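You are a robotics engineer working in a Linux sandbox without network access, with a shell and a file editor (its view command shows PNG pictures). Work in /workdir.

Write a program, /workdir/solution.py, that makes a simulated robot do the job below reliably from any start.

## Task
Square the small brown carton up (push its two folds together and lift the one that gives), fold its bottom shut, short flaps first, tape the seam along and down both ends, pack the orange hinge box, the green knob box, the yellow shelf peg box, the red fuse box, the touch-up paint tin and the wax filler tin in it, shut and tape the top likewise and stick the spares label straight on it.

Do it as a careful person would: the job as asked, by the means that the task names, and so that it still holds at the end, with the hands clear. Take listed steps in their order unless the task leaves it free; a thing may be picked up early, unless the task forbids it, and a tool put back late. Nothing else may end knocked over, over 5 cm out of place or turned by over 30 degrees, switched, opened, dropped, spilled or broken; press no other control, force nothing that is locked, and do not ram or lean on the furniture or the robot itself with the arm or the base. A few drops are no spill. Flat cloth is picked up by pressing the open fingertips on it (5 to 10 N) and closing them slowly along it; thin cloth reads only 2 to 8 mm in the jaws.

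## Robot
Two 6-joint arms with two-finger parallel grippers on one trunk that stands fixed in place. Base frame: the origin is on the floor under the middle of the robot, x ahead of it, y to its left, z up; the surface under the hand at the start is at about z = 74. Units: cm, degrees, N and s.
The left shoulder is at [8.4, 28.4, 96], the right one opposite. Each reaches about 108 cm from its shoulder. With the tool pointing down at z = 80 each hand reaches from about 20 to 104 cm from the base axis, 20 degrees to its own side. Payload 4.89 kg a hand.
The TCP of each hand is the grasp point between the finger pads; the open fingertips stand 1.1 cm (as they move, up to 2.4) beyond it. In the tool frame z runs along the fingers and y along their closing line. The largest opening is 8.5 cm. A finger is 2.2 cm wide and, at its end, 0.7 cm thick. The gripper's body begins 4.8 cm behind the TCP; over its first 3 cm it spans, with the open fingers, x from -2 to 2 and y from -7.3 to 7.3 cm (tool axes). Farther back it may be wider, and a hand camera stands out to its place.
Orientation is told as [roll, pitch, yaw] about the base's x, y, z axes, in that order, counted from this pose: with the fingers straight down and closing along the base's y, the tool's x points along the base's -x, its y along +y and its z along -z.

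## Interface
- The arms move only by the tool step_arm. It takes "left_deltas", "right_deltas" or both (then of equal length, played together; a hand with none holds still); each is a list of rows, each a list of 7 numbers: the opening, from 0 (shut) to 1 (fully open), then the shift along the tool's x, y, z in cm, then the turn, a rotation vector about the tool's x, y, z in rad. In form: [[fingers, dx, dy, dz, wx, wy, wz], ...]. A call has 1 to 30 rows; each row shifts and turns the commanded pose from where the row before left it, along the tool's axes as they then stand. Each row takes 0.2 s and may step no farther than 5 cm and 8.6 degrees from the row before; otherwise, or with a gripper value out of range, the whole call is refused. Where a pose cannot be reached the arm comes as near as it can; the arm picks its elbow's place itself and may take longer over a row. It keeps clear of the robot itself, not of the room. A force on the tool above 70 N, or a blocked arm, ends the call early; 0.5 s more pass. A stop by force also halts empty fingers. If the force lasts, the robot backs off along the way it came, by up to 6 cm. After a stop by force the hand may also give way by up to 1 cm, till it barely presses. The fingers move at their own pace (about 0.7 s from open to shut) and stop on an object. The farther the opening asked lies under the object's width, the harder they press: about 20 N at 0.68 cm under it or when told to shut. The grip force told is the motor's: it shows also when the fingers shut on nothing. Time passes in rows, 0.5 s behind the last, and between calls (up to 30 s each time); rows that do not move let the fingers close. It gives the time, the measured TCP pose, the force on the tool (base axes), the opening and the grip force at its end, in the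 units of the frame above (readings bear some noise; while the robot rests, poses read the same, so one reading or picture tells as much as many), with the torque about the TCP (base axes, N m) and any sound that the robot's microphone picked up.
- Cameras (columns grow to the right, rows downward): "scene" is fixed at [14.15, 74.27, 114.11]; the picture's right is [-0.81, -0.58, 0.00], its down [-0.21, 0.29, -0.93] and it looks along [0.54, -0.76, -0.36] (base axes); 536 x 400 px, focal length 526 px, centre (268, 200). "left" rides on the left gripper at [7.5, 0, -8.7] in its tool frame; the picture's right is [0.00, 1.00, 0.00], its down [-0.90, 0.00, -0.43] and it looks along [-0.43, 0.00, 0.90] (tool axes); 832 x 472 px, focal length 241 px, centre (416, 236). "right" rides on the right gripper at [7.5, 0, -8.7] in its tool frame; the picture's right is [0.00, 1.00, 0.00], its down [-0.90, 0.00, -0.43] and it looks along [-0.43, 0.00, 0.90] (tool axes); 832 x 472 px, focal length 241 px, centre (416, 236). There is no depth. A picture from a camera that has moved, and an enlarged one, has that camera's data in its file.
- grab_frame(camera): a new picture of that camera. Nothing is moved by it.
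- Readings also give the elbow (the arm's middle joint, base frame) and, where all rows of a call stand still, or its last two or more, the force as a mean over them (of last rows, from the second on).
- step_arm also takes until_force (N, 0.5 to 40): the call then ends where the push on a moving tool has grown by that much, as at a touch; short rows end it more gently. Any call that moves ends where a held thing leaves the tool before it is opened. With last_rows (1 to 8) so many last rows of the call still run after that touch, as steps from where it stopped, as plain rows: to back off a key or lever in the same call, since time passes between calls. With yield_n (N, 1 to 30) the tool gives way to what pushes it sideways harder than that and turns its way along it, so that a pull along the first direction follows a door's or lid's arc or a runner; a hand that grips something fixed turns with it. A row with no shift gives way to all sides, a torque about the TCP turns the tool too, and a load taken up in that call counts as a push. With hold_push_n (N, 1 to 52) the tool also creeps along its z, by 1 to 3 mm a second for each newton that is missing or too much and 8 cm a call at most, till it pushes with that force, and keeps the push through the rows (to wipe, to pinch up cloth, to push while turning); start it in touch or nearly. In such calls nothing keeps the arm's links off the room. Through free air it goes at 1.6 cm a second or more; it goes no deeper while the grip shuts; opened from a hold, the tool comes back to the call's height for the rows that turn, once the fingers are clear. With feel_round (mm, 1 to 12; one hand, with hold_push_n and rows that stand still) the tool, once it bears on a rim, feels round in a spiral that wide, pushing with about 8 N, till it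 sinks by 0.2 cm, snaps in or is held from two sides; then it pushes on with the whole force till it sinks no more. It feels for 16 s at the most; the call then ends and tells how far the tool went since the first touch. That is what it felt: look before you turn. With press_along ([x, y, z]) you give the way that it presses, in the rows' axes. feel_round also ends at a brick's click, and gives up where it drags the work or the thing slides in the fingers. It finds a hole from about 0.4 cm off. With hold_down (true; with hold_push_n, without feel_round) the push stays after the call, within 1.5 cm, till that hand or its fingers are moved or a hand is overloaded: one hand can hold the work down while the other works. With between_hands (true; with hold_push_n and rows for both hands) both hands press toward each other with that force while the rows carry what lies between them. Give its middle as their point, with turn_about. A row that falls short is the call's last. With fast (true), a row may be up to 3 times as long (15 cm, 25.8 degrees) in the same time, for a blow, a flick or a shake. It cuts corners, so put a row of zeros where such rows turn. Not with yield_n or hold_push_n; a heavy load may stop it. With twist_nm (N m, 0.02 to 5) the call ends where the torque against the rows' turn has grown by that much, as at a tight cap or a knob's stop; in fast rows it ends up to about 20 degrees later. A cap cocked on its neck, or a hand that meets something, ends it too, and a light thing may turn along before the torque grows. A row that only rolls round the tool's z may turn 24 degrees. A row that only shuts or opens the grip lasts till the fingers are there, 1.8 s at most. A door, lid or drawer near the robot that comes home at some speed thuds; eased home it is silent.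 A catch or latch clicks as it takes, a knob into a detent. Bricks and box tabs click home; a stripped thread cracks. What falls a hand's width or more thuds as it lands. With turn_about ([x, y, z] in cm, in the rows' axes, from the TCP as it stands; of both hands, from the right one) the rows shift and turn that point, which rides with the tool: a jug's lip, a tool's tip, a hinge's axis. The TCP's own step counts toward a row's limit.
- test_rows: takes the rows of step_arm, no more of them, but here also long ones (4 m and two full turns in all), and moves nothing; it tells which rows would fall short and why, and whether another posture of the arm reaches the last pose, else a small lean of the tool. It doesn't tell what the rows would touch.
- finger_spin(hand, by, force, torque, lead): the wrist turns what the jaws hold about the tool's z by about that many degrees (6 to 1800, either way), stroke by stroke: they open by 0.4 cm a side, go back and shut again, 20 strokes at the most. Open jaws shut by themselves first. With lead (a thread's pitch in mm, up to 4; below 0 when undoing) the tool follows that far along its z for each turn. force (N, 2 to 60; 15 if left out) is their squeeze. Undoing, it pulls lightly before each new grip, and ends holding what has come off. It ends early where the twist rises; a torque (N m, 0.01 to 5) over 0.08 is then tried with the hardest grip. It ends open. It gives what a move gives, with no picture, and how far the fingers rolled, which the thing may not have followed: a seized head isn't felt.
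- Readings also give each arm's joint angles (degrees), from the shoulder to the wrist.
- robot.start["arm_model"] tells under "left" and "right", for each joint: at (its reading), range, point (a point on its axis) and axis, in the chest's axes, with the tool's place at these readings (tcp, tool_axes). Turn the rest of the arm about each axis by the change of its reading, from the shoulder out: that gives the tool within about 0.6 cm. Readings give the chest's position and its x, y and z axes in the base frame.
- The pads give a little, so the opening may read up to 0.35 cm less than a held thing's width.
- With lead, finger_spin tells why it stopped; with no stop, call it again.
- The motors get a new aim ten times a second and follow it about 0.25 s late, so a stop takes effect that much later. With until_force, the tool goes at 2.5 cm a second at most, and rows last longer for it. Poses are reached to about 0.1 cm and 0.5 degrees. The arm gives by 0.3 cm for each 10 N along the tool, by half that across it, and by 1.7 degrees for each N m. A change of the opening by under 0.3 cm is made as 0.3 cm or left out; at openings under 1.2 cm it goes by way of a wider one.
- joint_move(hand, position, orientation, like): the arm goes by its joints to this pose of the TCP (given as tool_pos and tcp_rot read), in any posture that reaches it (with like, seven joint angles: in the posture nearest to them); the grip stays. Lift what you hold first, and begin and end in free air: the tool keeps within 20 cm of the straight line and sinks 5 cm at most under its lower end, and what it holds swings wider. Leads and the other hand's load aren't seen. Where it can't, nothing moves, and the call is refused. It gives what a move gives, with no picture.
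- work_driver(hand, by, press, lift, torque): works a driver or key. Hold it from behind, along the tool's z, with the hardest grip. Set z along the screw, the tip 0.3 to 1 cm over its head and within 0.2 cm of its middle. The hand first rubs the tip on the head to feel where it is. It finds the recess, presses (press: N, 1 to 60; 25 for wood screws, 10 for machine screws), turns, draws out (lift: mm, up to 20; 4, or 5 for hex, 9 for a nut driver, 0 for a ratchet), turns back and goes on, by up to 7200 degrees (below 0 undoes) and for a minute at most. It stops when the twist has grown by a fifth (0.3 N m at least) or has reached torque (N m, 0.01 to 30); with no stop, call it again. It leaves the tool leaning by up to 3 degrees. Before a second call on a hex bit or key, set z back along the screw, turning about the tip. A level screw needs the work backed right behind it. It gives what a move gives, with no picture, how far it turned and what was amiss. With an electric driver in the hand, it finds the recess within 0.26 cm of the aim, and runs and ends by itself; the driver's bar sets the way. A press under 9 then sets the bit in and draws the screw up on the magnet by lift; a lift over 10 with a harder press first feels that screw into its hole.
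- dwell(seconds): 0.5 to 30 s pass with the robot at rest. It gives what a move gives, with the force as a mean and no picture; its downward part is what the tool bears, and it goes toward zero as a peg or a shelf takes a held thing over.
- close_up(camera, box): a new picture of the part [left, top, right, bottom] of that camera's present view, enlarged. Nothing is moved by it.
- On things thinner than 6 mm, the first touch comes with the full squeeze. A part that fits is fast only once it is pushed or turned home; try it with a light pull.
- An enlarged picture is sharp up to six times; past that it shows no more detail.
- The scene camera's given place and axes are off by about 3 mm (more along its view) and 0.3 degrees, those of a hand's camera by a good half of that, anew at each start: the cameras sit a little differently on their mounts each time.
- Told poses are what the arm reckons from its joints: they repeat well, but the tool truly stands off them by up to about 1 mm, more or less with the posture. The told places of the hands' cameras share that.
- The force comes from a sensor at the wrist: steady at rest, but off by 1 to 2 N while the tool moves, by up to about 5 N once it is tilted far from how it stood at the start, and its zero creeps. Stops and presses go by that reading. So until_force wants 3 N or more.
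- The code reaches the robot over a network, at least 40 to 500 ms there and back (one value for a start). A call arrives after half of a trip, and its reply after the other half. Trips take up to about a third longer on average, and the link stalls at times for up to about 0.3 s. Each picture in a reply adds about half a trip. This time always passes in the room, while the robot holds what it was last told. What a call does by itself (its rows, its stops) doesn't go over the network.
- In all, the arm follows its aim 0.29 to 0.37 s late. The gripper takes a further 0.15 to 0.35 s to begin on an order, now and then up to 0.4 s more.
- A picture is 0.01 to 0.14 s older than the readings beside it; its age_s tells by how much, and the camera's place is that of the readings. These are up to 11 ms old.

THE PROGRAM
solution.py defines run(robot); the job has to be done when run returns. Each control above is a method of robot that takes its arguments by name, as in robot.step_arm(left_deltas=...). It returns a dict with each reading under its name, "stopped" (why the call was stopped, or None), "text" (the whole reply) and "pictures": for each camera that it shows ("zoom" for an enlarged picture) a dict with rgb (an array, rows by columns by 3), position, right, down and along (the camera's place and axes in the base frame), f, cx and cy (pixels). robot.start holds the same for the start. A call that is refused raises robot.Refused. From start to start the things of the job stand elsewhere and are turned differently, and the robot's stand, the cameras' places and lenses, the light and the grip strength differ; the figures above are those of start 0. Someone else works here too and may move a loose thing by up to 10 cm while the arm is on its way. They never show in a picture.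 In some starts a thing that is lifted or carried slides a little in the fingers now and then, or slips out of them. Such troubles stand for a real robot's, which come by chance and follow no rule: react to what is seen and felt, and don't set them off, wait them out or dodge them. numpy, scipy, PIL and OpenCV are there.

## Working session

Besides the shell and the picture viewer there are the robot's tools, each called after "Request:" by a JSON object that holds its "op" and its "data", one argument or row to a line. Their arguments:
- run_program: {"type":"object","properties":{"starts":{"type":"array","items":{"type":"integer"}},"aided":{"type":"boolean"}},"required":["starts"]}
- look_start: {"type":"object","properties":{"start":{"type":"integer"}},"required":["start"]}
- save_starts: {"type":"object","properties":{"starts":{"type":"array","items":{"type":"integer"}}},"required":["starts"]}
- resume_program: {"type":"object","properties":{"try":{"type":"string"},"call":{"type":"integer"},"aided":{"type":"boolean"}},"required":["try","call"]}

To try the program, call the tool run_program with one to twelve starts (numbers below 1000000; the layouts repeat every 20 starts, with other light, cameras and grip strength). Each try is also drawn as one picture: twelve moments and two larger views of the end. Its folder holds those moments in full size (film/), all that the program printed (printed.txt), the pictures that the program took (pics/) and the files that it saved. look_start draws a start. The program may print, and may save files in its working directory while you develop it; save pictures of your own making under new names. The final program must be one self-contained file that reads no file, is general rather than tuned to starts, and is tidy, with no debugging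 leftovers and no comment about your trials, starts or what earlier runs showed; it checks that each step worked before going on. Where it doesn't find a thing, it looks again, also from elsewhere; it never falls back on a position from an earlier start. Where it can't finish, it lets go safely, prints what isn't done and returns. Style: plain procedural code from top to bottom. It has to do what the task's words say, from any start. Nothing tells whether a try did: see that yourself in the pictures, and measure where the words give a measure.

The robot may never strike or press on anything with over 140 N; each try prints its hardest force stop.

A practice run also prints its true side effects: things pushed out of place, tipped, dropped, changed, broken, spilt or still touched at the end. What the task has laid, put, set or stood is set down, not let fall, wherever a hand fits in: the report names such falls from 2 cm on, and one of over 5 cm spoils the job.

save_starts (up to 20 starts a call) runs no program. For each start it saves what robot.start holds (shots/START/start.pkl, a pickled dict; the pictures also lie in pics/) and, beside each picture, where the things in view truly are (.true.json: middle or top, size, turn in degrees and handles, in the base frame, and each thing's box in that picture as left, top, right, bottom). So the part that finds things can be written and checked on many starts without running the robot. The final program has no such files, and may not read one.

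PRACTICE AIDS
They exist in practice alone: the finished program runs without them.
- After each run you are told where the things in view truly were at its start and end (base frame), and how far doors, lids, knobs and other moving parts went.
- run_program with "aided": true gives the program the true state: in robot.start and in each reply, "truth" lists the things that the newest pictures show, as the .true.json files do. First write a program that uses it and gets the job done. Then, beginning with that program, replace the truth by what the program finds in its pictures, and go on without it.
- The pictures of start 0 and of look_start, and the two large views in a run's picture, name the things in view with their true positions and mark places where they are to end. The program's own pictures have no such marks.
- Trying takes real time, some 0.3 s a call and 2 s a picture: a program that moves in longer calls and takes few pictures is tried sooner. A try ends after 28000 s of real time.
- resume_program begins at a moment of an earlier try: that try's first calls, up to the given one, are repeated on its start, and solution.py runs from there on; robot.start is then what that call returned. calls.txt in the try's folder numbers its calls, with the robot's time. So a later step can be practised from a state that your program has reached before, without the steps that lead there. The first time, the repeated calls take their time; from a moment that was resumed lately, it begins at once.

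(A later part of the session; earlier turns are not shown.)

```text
truly, at the start (base frame, cm): small brown carton middle [71.9, 1.8, 74.2], turned -70.0 degrees; orange hinge box middle [89.6, 24.6, 75.8], turned -151.0 degrees; small brown carton inside top [67.7, 0.2, 81.6], turned -70.0 degrees; green knob box middle [75.4, 38.3, 75.8], turned 37.0 degrees; yellow shelf peg box middle [94.3, 7.1, 75.3], turned -16.0 degrees; red fuse box middle [76.7, 23.9, 75.4], turned 104.0 degrees; touch-up paint tin middle [86.2, 34.7, 76.0], turned 106.0 degrees; wax filler tin middle [98.0, 40.1, 75.2], turned -157.0 degrees; spares label middle [83.0, -45.9, 81.5], turned -104.0 degrees; small brown carton back bottom flap middle [68.7, -14.8, 75.1], turned to 0.0 degrees (shut 90.0, open 0.0); small brown carton front bottom flap middle [63.7, -1.3, 74.2], turned to 0.0 degrees (shut 90.0, open 0.0); small brown carton right bottom flap middle [70.2, -17.8, 74.4], turned to -0.0 degrees (shut 90.0, open 0.0); small brown carton left bottom flap middle [62.9, 1.9, 74.8], turned to 0.0 degrees (shut 90.0, open 0.0); small brown carton back wall middle [76.9, -11.8, 75.1], turned to 178.0 degrees (shut 90.0, open 0.0); small brown carton left wall middle [70.8, 4.8, 74.8], turned to 2.0 degrees (shut 90.0, open 0.0); blue tape gun middle [78.7, -28.9, 76.9], turned 5.0 degrees
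truly, at the end (base frame, cm): small brown carton middle [81.3, 2.8, 79.2], turned -89.0 degrees; spares label middle [70.5, 2.7, 84.5], turned 2.0 degrees; small brown carton right top flap middle [74.1, -4.1, 83.9], turned to 89.9 degrees (shut 90.0, open 0.0); small brown carton left top flap middle [73.7, 9.9, 83.9], turned to 89.9 degrees (shut 90.0, open 0.0); small brown carton front top flap middle [77.7, 2.8, 84.3], turned to 90.2 degrees (shut 90.0, open 0.0); small brown carton back top flap middle [70.2, 3.1, 84.3], turned to 90.3 degrees (shut 90.0, open 0.0); small brown carton right wall middle [74.0, -7.7, 79.2], turned to 91.4 degrees (shut 90.0, open 0.0); small brown carton left wall middle [73.8, 13.6, 79.2], turned to 91.4 degrees (shut 90.0, open 0.0); small brown carton back wall middle [66.5, 3.0, 79.2], turned to 88.6 degrees (shut 90.0, open 0.0); blue tape gun middle [79.2, -28.9, 76.9], turned 5.0 degrees
truly, parts that move: small brown carton back bottom flap turns from 90 (shut) to 0 (open) degrees: 0 at the start, 0 to 90.4 on the way, 90 at the end; small brown carton front bottom flap turns from 90 (shut) to 0 (open) degrees: 0 at the start, 0 to 90.3 on the way, 90 at the end; small brown carton right bottom flap turns from 90 (shut) to 0 (open) degrees: -0 at the start, -0 to 161.3 on the way, 89.7 at the end; small brown carton left bottom flap turns from 90 (shut) to 0 (open) degrees: 0 at the start, 0 to 164.9 on the way, 89.7 at the end; small brown carton back wall turns from 90 (shut) to 0 (open) degrees: 178 at the start, 45 to 178 on the way, 88.6 at the end; small brown carton left wall turns from 90 (shut) to 0 (open) degrees: 2 at the start, 2 to 135 on the way, 91.4 at the end; small brown carton left top flap turns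 from 90 (shut) to 0 (open) degrees: 0 at the start, -0.1 to 153.1 on the way, 89.9 at the end; small brown carton right top flap turns from 90 (shut) to 0 (open) degrees: -0 at the start, -0 to 156.4 on the way, 89.9 at the end
Trouble at the step 'pack it': the yellow shelf peg box could not be picked up.
The carton is packed, taped and labelled.

start 83: the program ran to its end; ended at 1169 s after 659 calls; force stops 0; side effects: none; picture: runs/060_start83/film.png
truly, at the start (base frame, cm): small brown carton middle [71.9, 0.1, 74.2], turned -90.0 degrees; orange hinge box middle [73.1, 18.4, 75.8], turned 17.0 degrees; small brown carton inside top [67.5, 0.1, 81.6], turned -90.0 degrees; green knob box middle [68.4, 28.8, 75.8], turned -98.0 degrees; yellow shelf peg box middle [85.2, 32.7, 75.3], turned -114.0 degrees; red fuse box middle [63.9, 18.2, 75.4], turned -167.0 degrees; touch-up paint tin middle [84.5, 16.4, 76.0], turned -20.0 degrees; wax filler tin middle [97.4, 32.5, 75.2], turned 23.0 degrees; spares label middle [89.5, -52.2, 81.5], turned -51.0 degrees; small brown carton back bottom flap middle [63.3, -14.5, 75.1], turned to 0.0 degrees (shut 90.0, open 0.0); small brown carton back wall middle [72.0, -14.4, 75.1], turned to 178.0 degrees (shut 90.0, open 0.0); small brown carton front bottom flap middle [63.2, 0.0, 74.2], turned to 0.0 degrees (shut 90.0, open 0.0); small brown carton left bottom flap middle [63.6, 3.3, 74.8], turned to 0.0 degrees (shut 90.0, open 0.0); small brown carton back top flap middle [80.8, -14.4, 75.1], turned to 0.0 degrees (shut 90.0, open 0.0); blue tape gun middle [76.5, -35.8, 76.9], turned -1.0 degrees; small brown carton left wall middle [71.9, 3.3, 74.8], turned to 2.0 degrees (shut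 90.0, open 0.0)
truly, at the end (base frame, cm): small brown carton middle [81.9, 0.5, 79.2], turned -90.0 degrees; spares label middle [71.0, 0.2, 84.5], turned 0.0 degrees; small brown carton left top flap middle [74.4, 7.6, 83.9], turned to 89.8 degrees (shut 90.0, open 0.0); small brown carton right top flap middle [74.6, -6.3, 83.9], turned to 89.8 degrees (shut 90.0, open 0.0); small brown carton front top flap middle [78.2, 0.4, 84.3], turned to 90.0 degrees (shut 90.0, open 0.0); small brown carton back top flap middle [70.8, 0.9, 84.3], turned to 90.1 degrees (shut 90.0, open 0.0); small brown carton left wall middle [74.5, 11.3, 79.2], turned to 91.7 degrees (shut 90.0, open 0.0); small brown carton right wall middle [74.5, -10.0, 79.2], turned to 91.7 degrees (shut 90.0, open 0.0); small brown carton back wall middle [67.1, 0.9, 79.2], turned to 88.3 degrees (shut 90.0, open 0.0); blue tape gun middle [76.7, -35.9, 76.9], turned -1.0 degrees; carton leaflet middle [104.2, -0.1, 87.3], turned -89.0 degrees
truly, parts that move: small brown carton back bottom flap turns from 90 (shut) to 0 (open) degrees: 0 at the start, 0 to 90.3 on the way, 90 at the end; small brown carton back wall turns from 90 (shut) to 0 (open) degrees: 178 at the start, 45 to 178 on the way, 88.3 at the end; small brown carton front bottom flap turns from 90 (shut) to 0 (open) degrees: 0 at the start, 0 to 90.3 on the way, 90 at the end; small brown carton left bottom flap turns from 90 (shut) to 0 (open) degrees: 0 at the start, 0 to 163.2 on the way, 89.7 at the end; small brown carton back top flap turns from 90 (shut) to 0 (open) degrees: 0 at the start, 0 to 90.3 on the way, 90.1 at the end; small brown carton left wall turns from 90 (shut) to 0 (open) degrees: 2 at the start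, 2 to 135 on the way, 91.7 at the end; small brown carton left top flap turns from 90 (shut) to 0 (open) degrees: 0 at the start, 0 to 153 on the way, 89.8 at the end; small brown carton right wall turns from 90 (shut) to 0 (open) degrees: 2 at the start, 2 to 135 on the way, 91.7 at the end
The carton is packed, taped and labelled.

start 84: the program ran to its end; ended at 1307 s after 636 calls; force stops 0; side effects: none; picture: runs/060_start84/film.png
truly, at the start (base frame, cm): small brown carton middle [63.0, 13.5, 74.2], turned -88.0 degrees; orange hinge box middle [63.0, 45.0, 75.8], turned 64.0 degrees; small brown carton inside top [58.5, 13.3, 81.6], turned -88.0 degrees; green knob box middle [73.2, 47.7, 75.8], turned -26.0 degrees; yellow shelf peg box middle [61.6, 30.5, 75.3], turned -155.0 degrees; red fuse box middle [89.6, 20.6, 75.4], turned 51.0 degrees; touch-up paint tin middle [90.5, 36.1, 76.0], turned 128.0 degrees; wax filler tin middle [87.8, 44.3, 75.2], turned -165.0 degrees; spares label middle [74.2, -39.5, 81.5], turned -90.0 degrees; small brown carton back bottom flap middle [54.8, -1.3, 75.1], turned to 0.0 degrees (shut 90.0, open 0.0); small brown carton back wall middle [63.5, -1.0, 75.1], turned to 178.0 degrees (shut 90.0, open 0.0); small brown carton back top flap middle [72.3, -0.7, 75.1], turned to 0.0 degrees (shut 90.0, open 0.0); blue tape gun middle [71.3, -25.1, 76.9], turned 2.0 degrees; small brown carton front bottom flap middle [54.2, 13.1, 74.2], turned to 0.0 degrees (shut 90.0, open 0.0); small brown carton left wall middle [62.9, 16.7, 74.8], turned to 2.0 degrees (shut 90.0, open 0.0); small brown carton left top flap middle [71.2, 17.0, 74.8], turned to 0.0 degrees (shut 90.0, open 0.0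)
truly, at the end (base frame, cm): small brown carton middle [77.5, 2.9, 79.2], turned -89.0 degrees; spares label middle [66.7, 2.6, 84.5], turned 1.0 degrees; small brown carton right top flap middle [70.3, -4.0, 83.9], turned to 89.9 degrees (shut 90.0, open 0.0); small brown carton left top flap middle [69.9, 10.0, 83.9], turned to 89.9 degrees (shut 90.0, open 0.0); small brown carton front top flap middle [73.8, 2.8, 84.3], turned to 90.2 degrees (shut 90.0, open 0.0); small brown carton back top flap middle [66.3, 3.2, 84.3], turned to 90.3 degrees (shut 90.0, open 0.0); small brown carton right wall middle [70.2, -7.7, 79.2], turned to 91.6 degrees (shut 90.0, open 0.0); small brown carton left wall middle [69.9, 13.7, 79.2], turned to 91.6 degrees (shut 90.0, open 0.0); small brown carton back wall middle [62.6, 3.1, 79.2], turned to 88.4 degrees (shut 90.0, open 0.0); blue tape gun middle [71.6, -25.1, 76.9], turned 1.0 degrees; label dispenser middle [75.7, -39.5, 77.7], turned -90.0 degrees
truly, parts that move: small brown carton back bottom flap turns from 90 (shut) to 0 (open) degrees: 0 at the start, 0 to 90.3 on the way, 90 at the end; small brown carton back wall turns from 90 (shut) to 0 (open) degrees: 178 at the start, 45 to 178 on the way, 88.4 at the end; small brown carton back top flap turns from 90 (shut) to 0 (open) degrees: 0 at the start, -0.6 to 90.3 on the way, 90.3 at the end; small brown carton front bottom flap turns from 90 (shut) to 0 (open) degrees: 0 at the start, 0 to 90.4 on the way, 90 at the end; small brown carton left wall turns from 90 (shut) to 0 (open) degrees: 2 at the start, 2 to 135 on the way, 91.6 at the end; small brown carton left top flap turns from 90 (shut) to 0 (open) degrees: 0 at the start, 0 to 153.1 on the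 way, 89.9 at the end; small brown carton left bottom flap turns from 90 (shut) to 0 (open) degrees: 0 at the start, 0 to 159 on the way, 89.7 at the end; small brown carton front top flap turns from 90 (shut) to 0 (open) degrees: 0 at the start, -0.2 to 90.3 on the way, 90.2 at the end
The carton is packed, taped and labelled.

start 85: the program ran to its end; ended at 779 s after 450 calls; force stops 0; side effects: none; picture: runs/060_start85/film.png
truly, at the start (base frame, cm): small brown carton middle [72.7, 13.1, 74.2], turned -71.0 degrees; orange hinge box middle [103.3, 40.7, 75.8], turned 70.0 degrees; small brown carton inside top [68.5, 11.7, 81.6], turned -71.0 degrees; green knob box middle [87.3, 49.6, 75.8], turned -103.0 degrees; yellow shelf peg box middle [101.4, 28.6, 75.3], turned -38.0 degrees; red fuse box middle [87.7, 39.5, 75.4], turned 60.0 degrees; touch-up paint tin middle [88.1, 21.2, 76.0], turned 104.0 degrees; wax filler tin middle [66.6, 44.7, 75.2], turned 143.0 degrees; spares label middle [73.1, -43.2, 81.5], turned -95.0 degrees; small brown carton back bottom flap middle [69.1, -3.4, 75.1], turned to 0.0 degrees (shut 90.0, open 0.0); small brown carton front bottom flap middle [64.4, 10.3, 74.2], turned to 0.0 degrees (shut 90.0, open 0.0); small brown carton back wall middle [77.4, -0.7, 75.1], turned to 178.0 degrees (shut 90.0, open 0.0); small brown carton left bottom flap middle [63.8, 13.5, 74.8], turned to 0.0 degrees (shut 90.0, open 0.0); small brown carton left wall middle [71.7, 16.2, 74.8], turned to 2.0 degrees (shut 90.0, open 0.0); blue tape gun middle [83.4, -22.5, 76.9], turned 13.0 degrees; small brown carton back top flap middle [85.7, 2.1, 75.1], turned to 0.0 degrees (shut 90.0, open 0.0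)
truly, at the end (base frame, cm): small brown carton middle [66.9, 2.5, 79.2], turned 90.0 degrees; orange hinge box middle [110.2, 35.3, 75.8], turned 69.0 degrees; small brown carton inside top [74.3, 2.5, 74.8], turned 90.0 degrees; green knob box middle [87.3, 49.6, 75.8], turned -103.0 degrees; red fuse box middle [87.7, 39.5, 75.4], turned 60.0 degrees; touch-up paint tin middle [88.1, 21.2, 76.0], turned 104.0 degrees; wax filler tin middle [74.6, 9.9, 75.9], turned -127.0 degrees; spares label middle [73.1, -43.2, 81.5], turned -95.0 degrees; small brown carton left top flap middle [74.3, -8.3, 87.6], turned to -1.5 degrees (shut 90.0, open 0.0); small brown carton front top flap middle [66.9, 2.5, 88.0], turned to 0.6 degrees (shut 90.0, open 0.0); small brown carton back top flap middle [81.7, 2.5, 88.0], turned to 0.6 degrees (shut 90.0, open 0.0); carton leaflet middle [117.0, 7.3, 87.3], turned -90.0 degrees; small brown carton left wall middle [74.3, -8.2, 79.2], turned to 89.6 degrees (shut 90.0, open 0.0); blue tape gun middle [83.8, -22.6, 76.9], turned 13.0 degrees
truly, parts that move: small brown carton back bottom flap turns from 90 (shut) to 0 (open) degrees: 0 at the start, 0 to 90.3 on the way, 90.3 at the end; small brown carton front bottom flap turns from 90 (shut) to 0 (open) degrees: 0 at the start, 0 to 90.3 on the way, 90.2 at the end; small brown carton back wall turns from 90 (shut) to 0 (open) degrees: 178 at the start, 45 to 178 on the way, 90.4 at the end; small brown carton left bottom flap turns from 90 (shut) to 0 (open) degrees: 0 at the start, 0 to 154.4 on the way, 90 at the end; small brown carton left wall turns from 90 (shut) to 0 (open) degrees: 2 at the start, 2 to 135 on the way, 89.6 at the end; small brown carton back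 top flap turns from 90 (shut) to 0 (open) degrees: 0 at the start, 0 to 1.7 on the way, 0.6 at the end; small brown carton left top flap turns from 90 (shut) to 0 (open) degrees: 0 at the start, -1.5 to 0 on the way, -1.5 at the end; small brown carton right wall turns from 90 (shut) to 0 (open) degrees: 2 at the start, 2 to 135 on the way, 89.6 at the end
Trouble at the step 'pack it': a hand did not get to its place (out of reach).
Trouble at the step 'pack it': a hand did not get to its place (out of reach).
Trouble at the step 'pack it': a hand did not get to its place (out of reach).
Trouble at the step 'pack it': a hand did not get to its place (out of reach).
Trouble at the step 'pack it': a hand did not get to its place (out of reach).
Trouble at the step 'pack it': a hand did not get to its place (out of reach).
Trouble at the step 'pack it': a hand did not get to its place (out of reach).
Trouble at the step 'pack it': a hand did not get to its place (out of reach).
Trouble at the step 'pack it': a hand did not get to its place (out of reach).
Trouble at the step 'pack it': a hand did not get to its place (out of reach).
Not done: pack it; fold the top shut; tape the top; stick the label on.

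start 86: the program ran to its end; ended at 1135 s after 652 calls; force stops 0; side effects: none; picture: runs/060_start86/film.png
truly, at the start (base frame, cm): small brown carton middle [67.1, 20.9, 74.2], turned -77.0 degrees; orange hinge box middle [65.2, 51.3, 75.8], turned 40.0 degrees; small brown carton inside top [62.8, 19.9, 81.6], turned -77.0 degrees; green knob box middle [87.7, 30.8, 75.8], turned 20.0 degrees; yellow shelf peg box middle [80.5, 43.9, 75.3], turned -73.0 degrees; red fuse box middle [66.7, 36.1, 75.4], turned -10.0 degrees; touch-up paint tin middle [55.9, 44.1, 76.0], turned -96.0 degrees; wax filler tin middle [81.2, 58.7, 75.2], turned 90.0 degrees; spares label middle [61.5, -30.6, 81.5], turned -129.0 degrees; small brown carton back bottom flap middle [61.7, 4.9, 75.1], turned to 0.0 degrees (shut 90.0, open 0.0); small brown carton front bottom flap middle [58.6, 19.0, 74.2], turned to 0.0 degrees (shut 90.0, open 0.0); small brown carton left bottom flap middle [58.2, 22.3, 74.8], turned to 0.0 degrees (shut 90.0, open 0.0); small brown carton back wall middle [70.3, 6.8, 75.1], turned to 178.0 degrees (shut 90.0, open 0.0); small brown carton left wall middle [66.4, 24.1, 74.8], turned to 2.0 degrees (shut 90.0, open 0.0); blue tape gun middle [69.2, -16.1, 76.9], turned 2.0 degrees; small brown carton back top flap middle [78.8, 8.7, 75.1], turned to 0.0 degrees (shut 90.0, open 0.0)
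truly, at the end (base frame, cm): small brown carton middle [77.4, 7.2, 79.2], turned -89.0 degrees; spares label middle [66.5, 6.9, 84.5], turned 1.0 degrees; small brown carton left top flap middle [69.8, 14.1, 83.9], turned to 90.0 degrees (shut 90.0, open 0.0); small brown carton right top flap middle [70.1, 0.2, 83.9], turned to 90.0 degrees (shut 90.0, open 0.0); small brown carton front top flap middle [73.7, 7.1, 84.3], turned to 90.2 degrees (shut 90.0, open 0.0); small brown carton back top flap middle [66.2, 7.2, 84.3], turned to 90.3 degrees (shut 90.0, open 0.0); small brown carton left wall middle [69.8, 17.8, 79.2], turned to 90.6 degrees (shut 90.0, open 0.0); small brown carton right wall middle [70.0, -3.5, 79.2], turned to 90.6 degrees (shut 90.0, open 0.0); blue tape gun middle [69.2, -16.2, 76.9], turned 2.0 degrees; small brown carton back wall middle [62.5, 7.1, 79.2], turned to 89.4 degrees (shut 90.0, open 0.0); label dispenser middle [62.5, -31.6, 77.7], turned -128.0 degrees; carton leaflet middle [105.3, 19.5, 87.3], turned -95.0 degrees
truly, parts that move: small brown carton back bottom flap turns from 90 (shut) to 0 (open) degrees: 0 at the start, 0 to 90.3 on the way, 90 at the end; small brown carton front bottom flap turns from 90 (shut) to 0 (open) degrees: 0 at the start, 0 to 90.3 on the way, 90 at the end; small brown carton left bottom flap turns from 90 (shut) to 0 (open) degrees: 0 at the start, 0 to 158.4 on the way, 89.7 at the end; small brown carton back wall turns from 90 (shut) to 0 (open) degrees: 178 at the start, 45 to 178 on the way, 89.4 at the end; small brown carton left wall turns from 90 (shut) to 0 (open) degrees: 2 at the start, 2 to 135 on the way, 90.6 at the end; small brown carton back top flap turns from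 90 (shut) to 0 (open) degrees: 0 at the start, 0 to 90.3 on the way, 90.3 at the end; small brown carton left top flap turns from 90 (shut) to 0 (open) degrees: 0 at the start, 0 to 153.3 on the way, 90 at the end; small brown carton front top flap turns from 90 (shut) to 0 (open) degrees: 0 at the start, 0 to 90.3 on the way, 90.2 at the end
The carton is packed, taped and labelled.

start 87: the program ran to its end; ended at 1200 s after 653 calls; force stops 0; side effects: none; picture: runs/060_start87/film.png
truly, at the start (base frame, cm): small brown carton middle [61.6, 15.7, 74.2], turned -87.0 degrees; orange hinge box middle [52.3, 42.0, 75.8], turned -4.0 degrees; small brown carton inside top [57.2, 15.5, 81.6], turned -87.0 degrees; green knob box middle [73.0, 43.8, 75.8], turned 26.0 degrees; yellow shelf peg box middle [82.8, -3.8, 75.3], turned -104.0 degrees; red fuse box middle [68.1, 34.7, 75.4], turned -1.0 degrees; touch-up paint tin middle [84.5, 9.7, 76.0], turned -86.0 degrees; wax filler tin middle [86.3, 36.2, 75.2], turned -140.0 degrees; spares label middle [66.3, -49.1, 81.5], turned -101.0 degrees; small brown carton back bottom flap middle [53.5, 0.8, 75.1], turned to 0.0 degrees (shut 90.0, open 0.0); small brown carton back wall middle [62.3, 1.2, 75.1], turned to 178.0 degrees (shut 90.0, open 0.0); small brown carton back top flap middle [71.0, 1.6, 75.1], turned to 0.0 degrees (shut 90.0, open 0.0); small brown carton front bottom flap middle [52.9, 15.3, 74.2], turned to 0.0 degrees (shut 90.0, open 0.0); small brown carton left wall middle [61.5, 19.0, 74.8], turned to 2.0 degrees (shut 90.0, open 0.0); small brown carton left bottom flap middle [53.1, 18.6, 74.8], turned to 0.0 degrees (shut 90.0, open 0.0); small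 brown carton left top flap middle [69.8, 19.3, 74.8], turned to 0.0 degrees (shut 90.0, open 0.0)
truly, at the end (base frame, cm): small brown carton middle [72.3, 3.1, 79.2], turned -89.0 degrees; spares label middle [61.5, 2.4, 84.5], turned 2.0 degrees; small brown carton left top flap middle [64.7, 10.1, 83.9], turned to 90.0 degrees (shut 90.0, open 0.0); small brown carton right top flap middle [65.1, -3.9, 83.9], turned to 90.0 degrees (shut 90.0, open 0.0); small brown carton back top flap middle [61.1, 3.1, 84.3], turned to 90.3 degrees (shut 90.0, open 0.0); small brown carton front top flap middle [68.6, 3.0, 84.3], turned to 90.2 degrees (shut 90.0, open 0.0); small brown carton left wall middle [64.6, 13.8, 79.2], turned to 91.0 degrees (shut 90.0, open 0.0); small brown carton right wall middle [65.1, -7.6, 79.2], turned to 91.0 degrees (shut 90.0, open 0.0); small brown carton back wall middle [57.4, 3.1, 79.2], turned to 89.0 degrees (shut 90.0, open 0.0); blue tape gun middle [72.7, -33.3, 76.9], turned -6.0 degrees
truly, parts that move: small brown carton back bottom flap turns from 90 (shut) to 0 (open) degrees: 0 at the start, 0 to 90.3 on the way, 90 at the end; small brown carton back wall turns from 90 (shut) to 0 (open) degrees: 178 at the start, 45 to 178 on the way, 89 at the end; small brown carton back top flap turns from 90 (shut) to 0 (open) degrees: 0 at the start, -1.2 to 90.3 on the way, 90.3 at the end; small brown carton front bottom flap turns from 90 (shut) to 0 (open) degrees: 0 at the start, 0 to 90.3 on the way, 90 at the end; small brown carton left wall turns from 90 (shut) to 0 (open) degrees: 2 at the start, 2 to 135 on the way, 91 at the end; small brown carton left bottom flap turns from 90 (shut) to 0 (open) degrees: 0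 at the start, 0 to 163.5 on the way, 89.7 at the end; small brown carton left top flap turns from 90 (shut) to 0 (open) degrees: 0 at the start, -1.4 to 153.1 on the way, 90 at the end; small brown carton front top flap turns from 90 (shut) to 0 (open) degrees: 0 at the start, 0 to 90.3 on the way, 90.2 at the end
The carton is packed, taped and labelled.

start 88: the program ran to its end; ended at 1381 s after 753 calls; force stops 0; side effects: none; picture: runs/060_start88/film.png
truly, at the start (base frame, cm): small brown carton middle [61.6, 12.3, 74.2], turned -70.0 degrees; orange hinge box middle [83.7, 29.5, 75.8], turned -4.0 degrees; small brown carton inside top [57.4, 10.8, 81.6], turned -70.0 degrees; green knob box middle [72.1, 40.7, 75.8], turned -144.0 degrees; yellow shelf peg box middle [73.3, 31.9, 75.3], turned 74.0 degrees; red fuse box middle [78.5, 18.7, 75.4], turned 141.0 degrees; touch-up paint tin middle [92.0, 39.8, 76.0], turned 67.0 degrees; wax filler tin middle [61.3, 35.8, 75.2], turned 28.0 degrees; spares label middle [72.8, -48.5, 81.5], turned -118.0 degrees; small brown carton back bottom flap middle [58.3, -4.3, 75.1], turned to 0.0 degrees (shut 90.0, open 0.0); small brown carton right bottom flap middle [59.8, -7.2, 74.4], turned to -0.0 degrees (shut 90.0, open 0.0); small brown carton back wall middle [66.6, -1.3, 75.1], turned to 178.0 degrees (shut 90.0, open 0.0); small brown carton front bottom flap middle [53.3, 9.3, 74.2], turned to 0.0 degrees (shut 90.0, open 0.0); small brown carton left bottom flap middle [52.6, 12.5, 74.8], turned to 0.0 degrees (shut 90.0, open 0.0); blue tape gun middle [70.0, -27.4, 76.9], turned 8.0 degrees; small brown carton back top flap middle [74.8, 1.7, 75.1], turned to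 0.0 degrees (shut 90.0, open 0.0)
truly, at the end (base frame, cm): small brown carton middle [77.9, 2.7, 79.2], turned -91.0 degrees; spares label middle [67.1, 2.6, 84.5], turned -1.0 degrees; small brown carton right top flap middle [70.3, -4.2, 83.9], turned to 89.7 degrees (shut 90.0, open 0.0); small brown carton left top flap middle [70.6, 9.8, 83.9], turned to 89.7 degrees (shut 90.0, open 0.0); small brown carton front top flap middle [74.2, 2.8, 84.3], turned to 89.6 degrees (shut 90.0, open 0.0); small brown carton back top flap middle [66.7, 2.9, 84.3], turned to 89.7 degrees (shut 90.0, open 0.0); small brown carton right wall middle [70.2, -7.9, 79.2], turned to 89.8 degrees (shut 90.0, open 0.0); small brown carton left wall middle [70.6, 13.5, 79.2], turned to 89.8 degrees (shut 90.0, open 0.0); small brown carton back wall middle [63.0, 3.0, 79.2], turned to 90.2 degrees (shut 90.0, open 0.0); blue tape gun middle [70.3, -27.2, 76.9], turned 8.0 degrees
truly, parts that move: small brown carton back bottom flap turns from 90 (shut) to 0 (open) degrees: 0 at the start, 0 to 90.3 on the way, 90 at the end; small brown carton right bottom flap turns from 90 (shut) to 0 (open) degrees: -0 at the start, -0 to 172 on the way, 89.7 at the end; small brown carton back wall turns from 90 (shut) to 0 (open) degrees: 178 at the start, 45 to 178 on the way, 90.2 at the end; small brown carton front bottom flap turns from 90 (shut) to 0 (open) degrees: 0 at the start, 0 to 90.3 on the way, 90 at the end; small brown carton left bottom flap turns from 90 (shut) to 0 (open) degrees: 0 at the start, 0 to 155.2 on the way, 89.7 at the end; small brown carton back top flap turns from 90 (shut) to 0 (open) degrees: 0 at the start, -0.1 to 90.3 on the way, 89.7 at the end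; small brown carton left wall turns from 90 (shut) to 0 (open) degrees: 2 at the start, 2 to 135 on the way, 89.8 at the end; small brown carton left top flap turns from 90 (shut) to 0 (open) degrees: 0 at the start, 0 to 153.1 on the way, 89.7 at the end
Trouble at the step 'tape the bottom': the tape gun slipped out of the fingers.
Trouble at the step 'pack it': the red fuse box slipped out of the fingers.
Trouble at the step 'pack it': the touch-up paint tin slipped out of the fingers.
Trouble at the step 'tape the top': the tape gun slipped out of the fingers.
Trouble at the step 'tape the top': the tape gun slipped out of the fingers.
The carton is packed, taped and labelled.

start 89: the program ran to its end; ended at 1200 s after 657 calls; force stops 0; side effects: none; picture: runs/060_start89/film.png
truly, at the start (base frame, cm): small brown carton middle [68.5, 10.2, 74.2], turned -90.0 degrees; orange hinge box middle [60.4, 40.9, 75.8], turned -101.0 degrees; small brown carton inside top [64.0, 10.2, 81.6], turned -90.0 degrees; green knob box middle [89.0, 30.9, 75.8], turned -44.0 degrees; yellow shelf peg box middle [55.1, 26.2, 75.3], turned -156.0 degrees; red fuse box middle [73.9, 25.6, 75.4], turned 44.0 degrees; touch-up paint tin middle [74.0, 43.2, 76.0], turned -168.0 degrees; wax filler tin middle [75.6, 35.8, 75.2], turned 65.0 degrees; spares label middle [74.2, -39.5, 81.5], turned -90.0 degrees; small brown carton right bottom flap middle [60.1, -7.5, 74.4], turned to -0.0 degrees (shut 90.0, open 0.0); small brown carton back bottom flap middle [59.7, -4.3, 75.1], turned to 0.0 degrees (shut 90.0, open 0.0); small brown carton right wall middle [68.5, -7.5, 74.4], turned to 2.0 degrees (shut 90.0, open 0.0); small brown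 carton back wall middle [68.5, -4.3, 75.1], turned to 178.0 degrees (shut 90.0, open 0.0); blue tape gun middle [71.3, -25.1, 76.9], turned 2.0 degrees; small brown carton back top flap middle [77.3, -4.3, 75.1], turned to 0.0 degrees (shut 90.0, open 0.0); small brown carton front bottom flap middle [59.7, 10.2, 74.2], turned to 0.0 degrees (shut 90.0, open 0.0)
truly, at the end (base frame, cm): small brown carton middle [77.7, 2.8, 79.2], turned -89.0 degrees; spares label middle [66.8, 2.5, 84.5], turned 1.0 degrees; small brown carton right top flap middle [70.4, -4.1, 83.9], turned to 90.0 degrees (shut 90.0, open 0.0); small brown carton left top flap middle [70.1, 9.9, 83.9], turned to 90.0 degrees (shut 90.0, open 0.0); small brown carton front top flap middle [74.0, 2.8, 84.3], turned to 90.2 degrees (shut 90.0, open 0.0); small brown carton back top flap middle [66.5, 3.0, 84.3], turned to 90.3 degrees (shut 90.0, open 0.0); small brown carton right wall middle [70.3, -7.8, 79.2], turned to 91.0 degrees (shut 90.0, open 0.0); small brown carton left wall middle [70.1, 13.6, 79.2], turned to 91.0 degrees (shut 90.0, open 0.0); small brown carton back wall middle [62.8, 3.0, 79.2], turned to 89.0 degrees (shut 90.0, open 0.0); blue tape gun middle [71.3, -25.0, 76.9], turned 1.0 degrees; label dispenser middle [75.7, -39.5, 77.7], turned -90.0 degrees
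truly, parts that move: small brown carton right bottom flap turns from 90 (shut) to 0 (open) degrees: -0 at the start, -0 to 164.8 on the way, 89.7 at the end; small brown carton back bottom flap turns from 90 (shut) to 0 (open) degrees: 0 at the start, 0 to 90.3 on the way, 90 at the end; small brown carton right wall turns from 90 (shut) to 0 (open) degrees: 2 at the start, 2 to 135 on the way, 91 at the end; small brown carton back wall turns from 90 (shut) to 0 (open) degrees: 178 at the start, 45 to 178 on the way, 89 at the end; small brown carton back top flap turns from 90 (shut) to 0 (open) degrees: 0 at the start, 0 to 90.3 on the way, 90.3 at the end; small brown carton front bottom flap turns from 90 (shut) to 0 (open) degrees: 0 at the start, 0 to 90.4 on the way, 90 at the end; small brown carton left wall turns from 90 (shut) to 0 (open) degrees: 2 at the start, 2 to 135 on the way, 91 at the end; small brown carton left top flap turns from 90 (shut) to 0 (open) degrees: 0 at the start, 0 to 153.1 on the way, 90 at the end
The carton is packed, taped and labelled.

start 90: the program ran to its end; ended at 1490 s after 707 calls; force stops 0; side effects: none; picture: runs/060_start90/film.png
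truly, at the start (base frame, cm): small brown carton middle [63.9, 11.9, 74.2], turned -87.0 degrees; orange hinge box middle [53.5, 41.4, 75.8], turned 161.0 degrees; small brown carton inside top [59.5, 11.6, 81.6], turned -87.0 degrees; green knob box middle [75.7, 40.5, 75.8], turned -26.0 degrees; yellow shelf peg box middle [66.4, 39.9, 75.3], turned -136.0 degrees; red fuse box middle [82.3, 21.9, 75.4], turned 40.0 degrees; touch-up paint tin middle [81.6, 14.8, 76.0], turned 179.0 degrees; wax filler tin middle [72.2, 58.0, 75.2], turned -155.0 degrees; spares label middle [79.8, -38.1, 81.5], turned -85.0 degrees; small brown carton back bottom flap middle [56.1, -3.1, 75.1], turned to 0.0 degrees (shut 90.0, open 0.0); small brown carton back wall middle [64.8, -2.6, 75.1], turned to 178.0 degrees (shut 90.0, open 0.0); small brown carton back top flap middle [73.5, -2.0, 75.1], turned to 0.0 degrees (shut 90.0, open 0.0); blue tape gun middle [68.3, -23.4, 76.9], turned 0.0 degrees; small brown carton front bottom flap middle [55.2, 11.4, 74.2], turned to 0.0 degrees (shut 90.0, open 0.0); small brown carton left bottom flap middle [55.4, 14.7, 74.8], turned to 0.0 degrees (shut 90.0, open 0.0); small brown carton left wall middle [63.7, 15.2, 74.8], turned to 2.0 degrees (shut 90.0, open 0.0)
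truly, at the end (base frame, cm): small brown carton middle [72.3, 2.6, 79.2], turned -90.0 degrees; spares label middle [61.6, 2.4, 84.5], turned 1.0 degrees; small brown carton right top flap middle [64.9, -4.2, 83.9], turned to 89.8 degrees (shut 90.0, open 0.0); small brown carton left top flap middle [64.9, 9.8, 83.9], turned to 89.8 degrees (shut 90.0, open 0.0); small brown carton front top flap middle [68.6, 2.7, 84.3], turned to 90.1 degrees (shut 90.0, open 0.0); small brown carton back top flap middle [61.1, 2.9, 84.3], turned to 90.2 degrees (shut 90.0, open 0.0); small brown carton right wall middle [64.8, -7.9, 79.2], turned to 90.5 degrees (shut 90.0, open 0.0); small brown carton left wall middle [65.0, 13.5, 79.2], turned to 90.5 degrees (shut 90.0, open 0.0); small brown carton back wall middle [57.5, 2.9, 79.2], turned to 89.5 degrees (shut 90.0, open 0.0); blue tape gun middle [68.8, -23.6, 76.9], turned 0.0 degrees; carton leaflet middle [97.4, 15.4, 87.3], turned -93.0 degrees
truly, parts that move: small brown carton back bottom flap turns from 90 (shut) to 0 (open) degrees: 0 at the start, 0 to 90.3 on the way, 90 at the end; small brown carton back wall turns from 90 (shut) to 0 (open) degrees: 178 at the start, 45 to 178 on the way, 89.5 at the end; small brown carton back top flap turns from 90 (shut) to 0 (open) degrees: 0 at the start, 0 to 90.3 on the way, 90.2 at the end; small brown carton front bottom flap turns from 90 (shut) to 0 (open) degrees: 0 at the start, 0 to 90.4 on the way, 90 at the end; small brown carton left bottom flap turns from 90 (shut) to 0 (open) degrees: 0 at the start, 0 to 171.5 on the way, 89.7 at the end; small brown carton left wall turns from 90 (shut) to 0 (open) degrees: 2 at the start, 2 to 135 on the way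, 90.5 at the end; small brown carton left top flap turns from 90 (shut) to 0 (open) degrees: 0 at the start, 0 to 153 on the way, 89.8 at the end; small brown carton right bottom flap turns from 90 (shut) to 0 (open) degrees: -0 at the start, -0 to 155.8 on the way, 89.8 at the end
Trouble at the step 'tape the bottom': the roller did not meet the carton.
The carton is packed, taped and labelled.
```

```bash
cd /workdir; cp solution.py final_060.py; ls runs/060_start85 runs/060_start85/film; ls runs/060_start85/pics | tail -30; tail -60 runs/060_start85/calls.txt | cut -c1-200
```

```text
runs/060_start85:
calls.txt
film
film.png
pics
printed.txt
solution.py

runs/060_start85/film:
00_0s.png
01_34s.png
02_76s.png
03_101s.png
04_126s.png
05_183s.png
06_237s.png
07_329s.png
08_412s.png
09_518s.png
10_710s.png
11_779s.png
436_right.json
436_right.png
439_left.json
439_left.png
442_left.json
442_left.png
452_left.json
452_left.png
453_right.json
453_right.png
456_left.json
456_left.png
459_left.json
459_left.png
468_left.json
468_left.png
469_right.json
469_right.png
472_left.json
472_left.png
475_left.json
475_left.png
485_left.json
485_left.png
486_right.json
486_right.png
489_left.json
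489_left.png
492_left.json
492_left.png
391 692.0 s step_arm
392 692.1 s grab_frame
393 695.6 s step_arm
394 697.1 s step_arm
395 697.2 s grab_frame
396 698.7 s step_arm
397 699.6 s step_arm
398 700.5 s step_arm
399 702.4 s step_arm
400 703.3 s step_arm
401 704.6 s step_arm
402 705.5 s step_arm
403 710.3 s step_arm
404 710.4 s grab_frame
405 710.6 s grab_frame
406 712.2 s step_arm
407 715.3 s step_arm
408 715.5 s grab_frame
409 719.8 s step_arm
410 721.3 s step_arm
411 721.4 s grab_frame
412 723.7 s step_arm
413 724.6 s step_arm
414 725.5 s step_arm
415 727.4 s step_arm
416 728.4 s step_arm
417 729.8 s step_arm
418 730.7 s step_arm
419 735.5 s step_arm
420 735.7 s grab_frame
421 735.9 s grab_frame
422 737.4 s step_arm
423 740.5 s step_arm
424 740.6 s grab_frame
425 744.2 s step_arm
426 745.7 s step_arm
427 745.8 s grab_frame
428 747.3 s step_arm
429 748.2 s step_arm
430 749.1 s step_arm
431 751.0 s step_arm
432 752.0 s step_arm
433 753.3 s step_arm
434 754.3 s step_arm
435 759.1 s step_arm
436 759.2 s grab_frame
437 759.5 s grab_frame
438 760.9 s step_arm
439 764.0 s step_arm
440 764.1 s grab_frame
441 768.5 s step_arm
442 770.0 s step_arm
443 770.1 s grab_frame
444 771.5 s step_arm
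445 772.4 s step_arm
446 774.2 s step_arm
447 776.1 s step_arm
448 777.0 s step_arm
449 778.3 s step_arm
450 779.2 s step_arm
```

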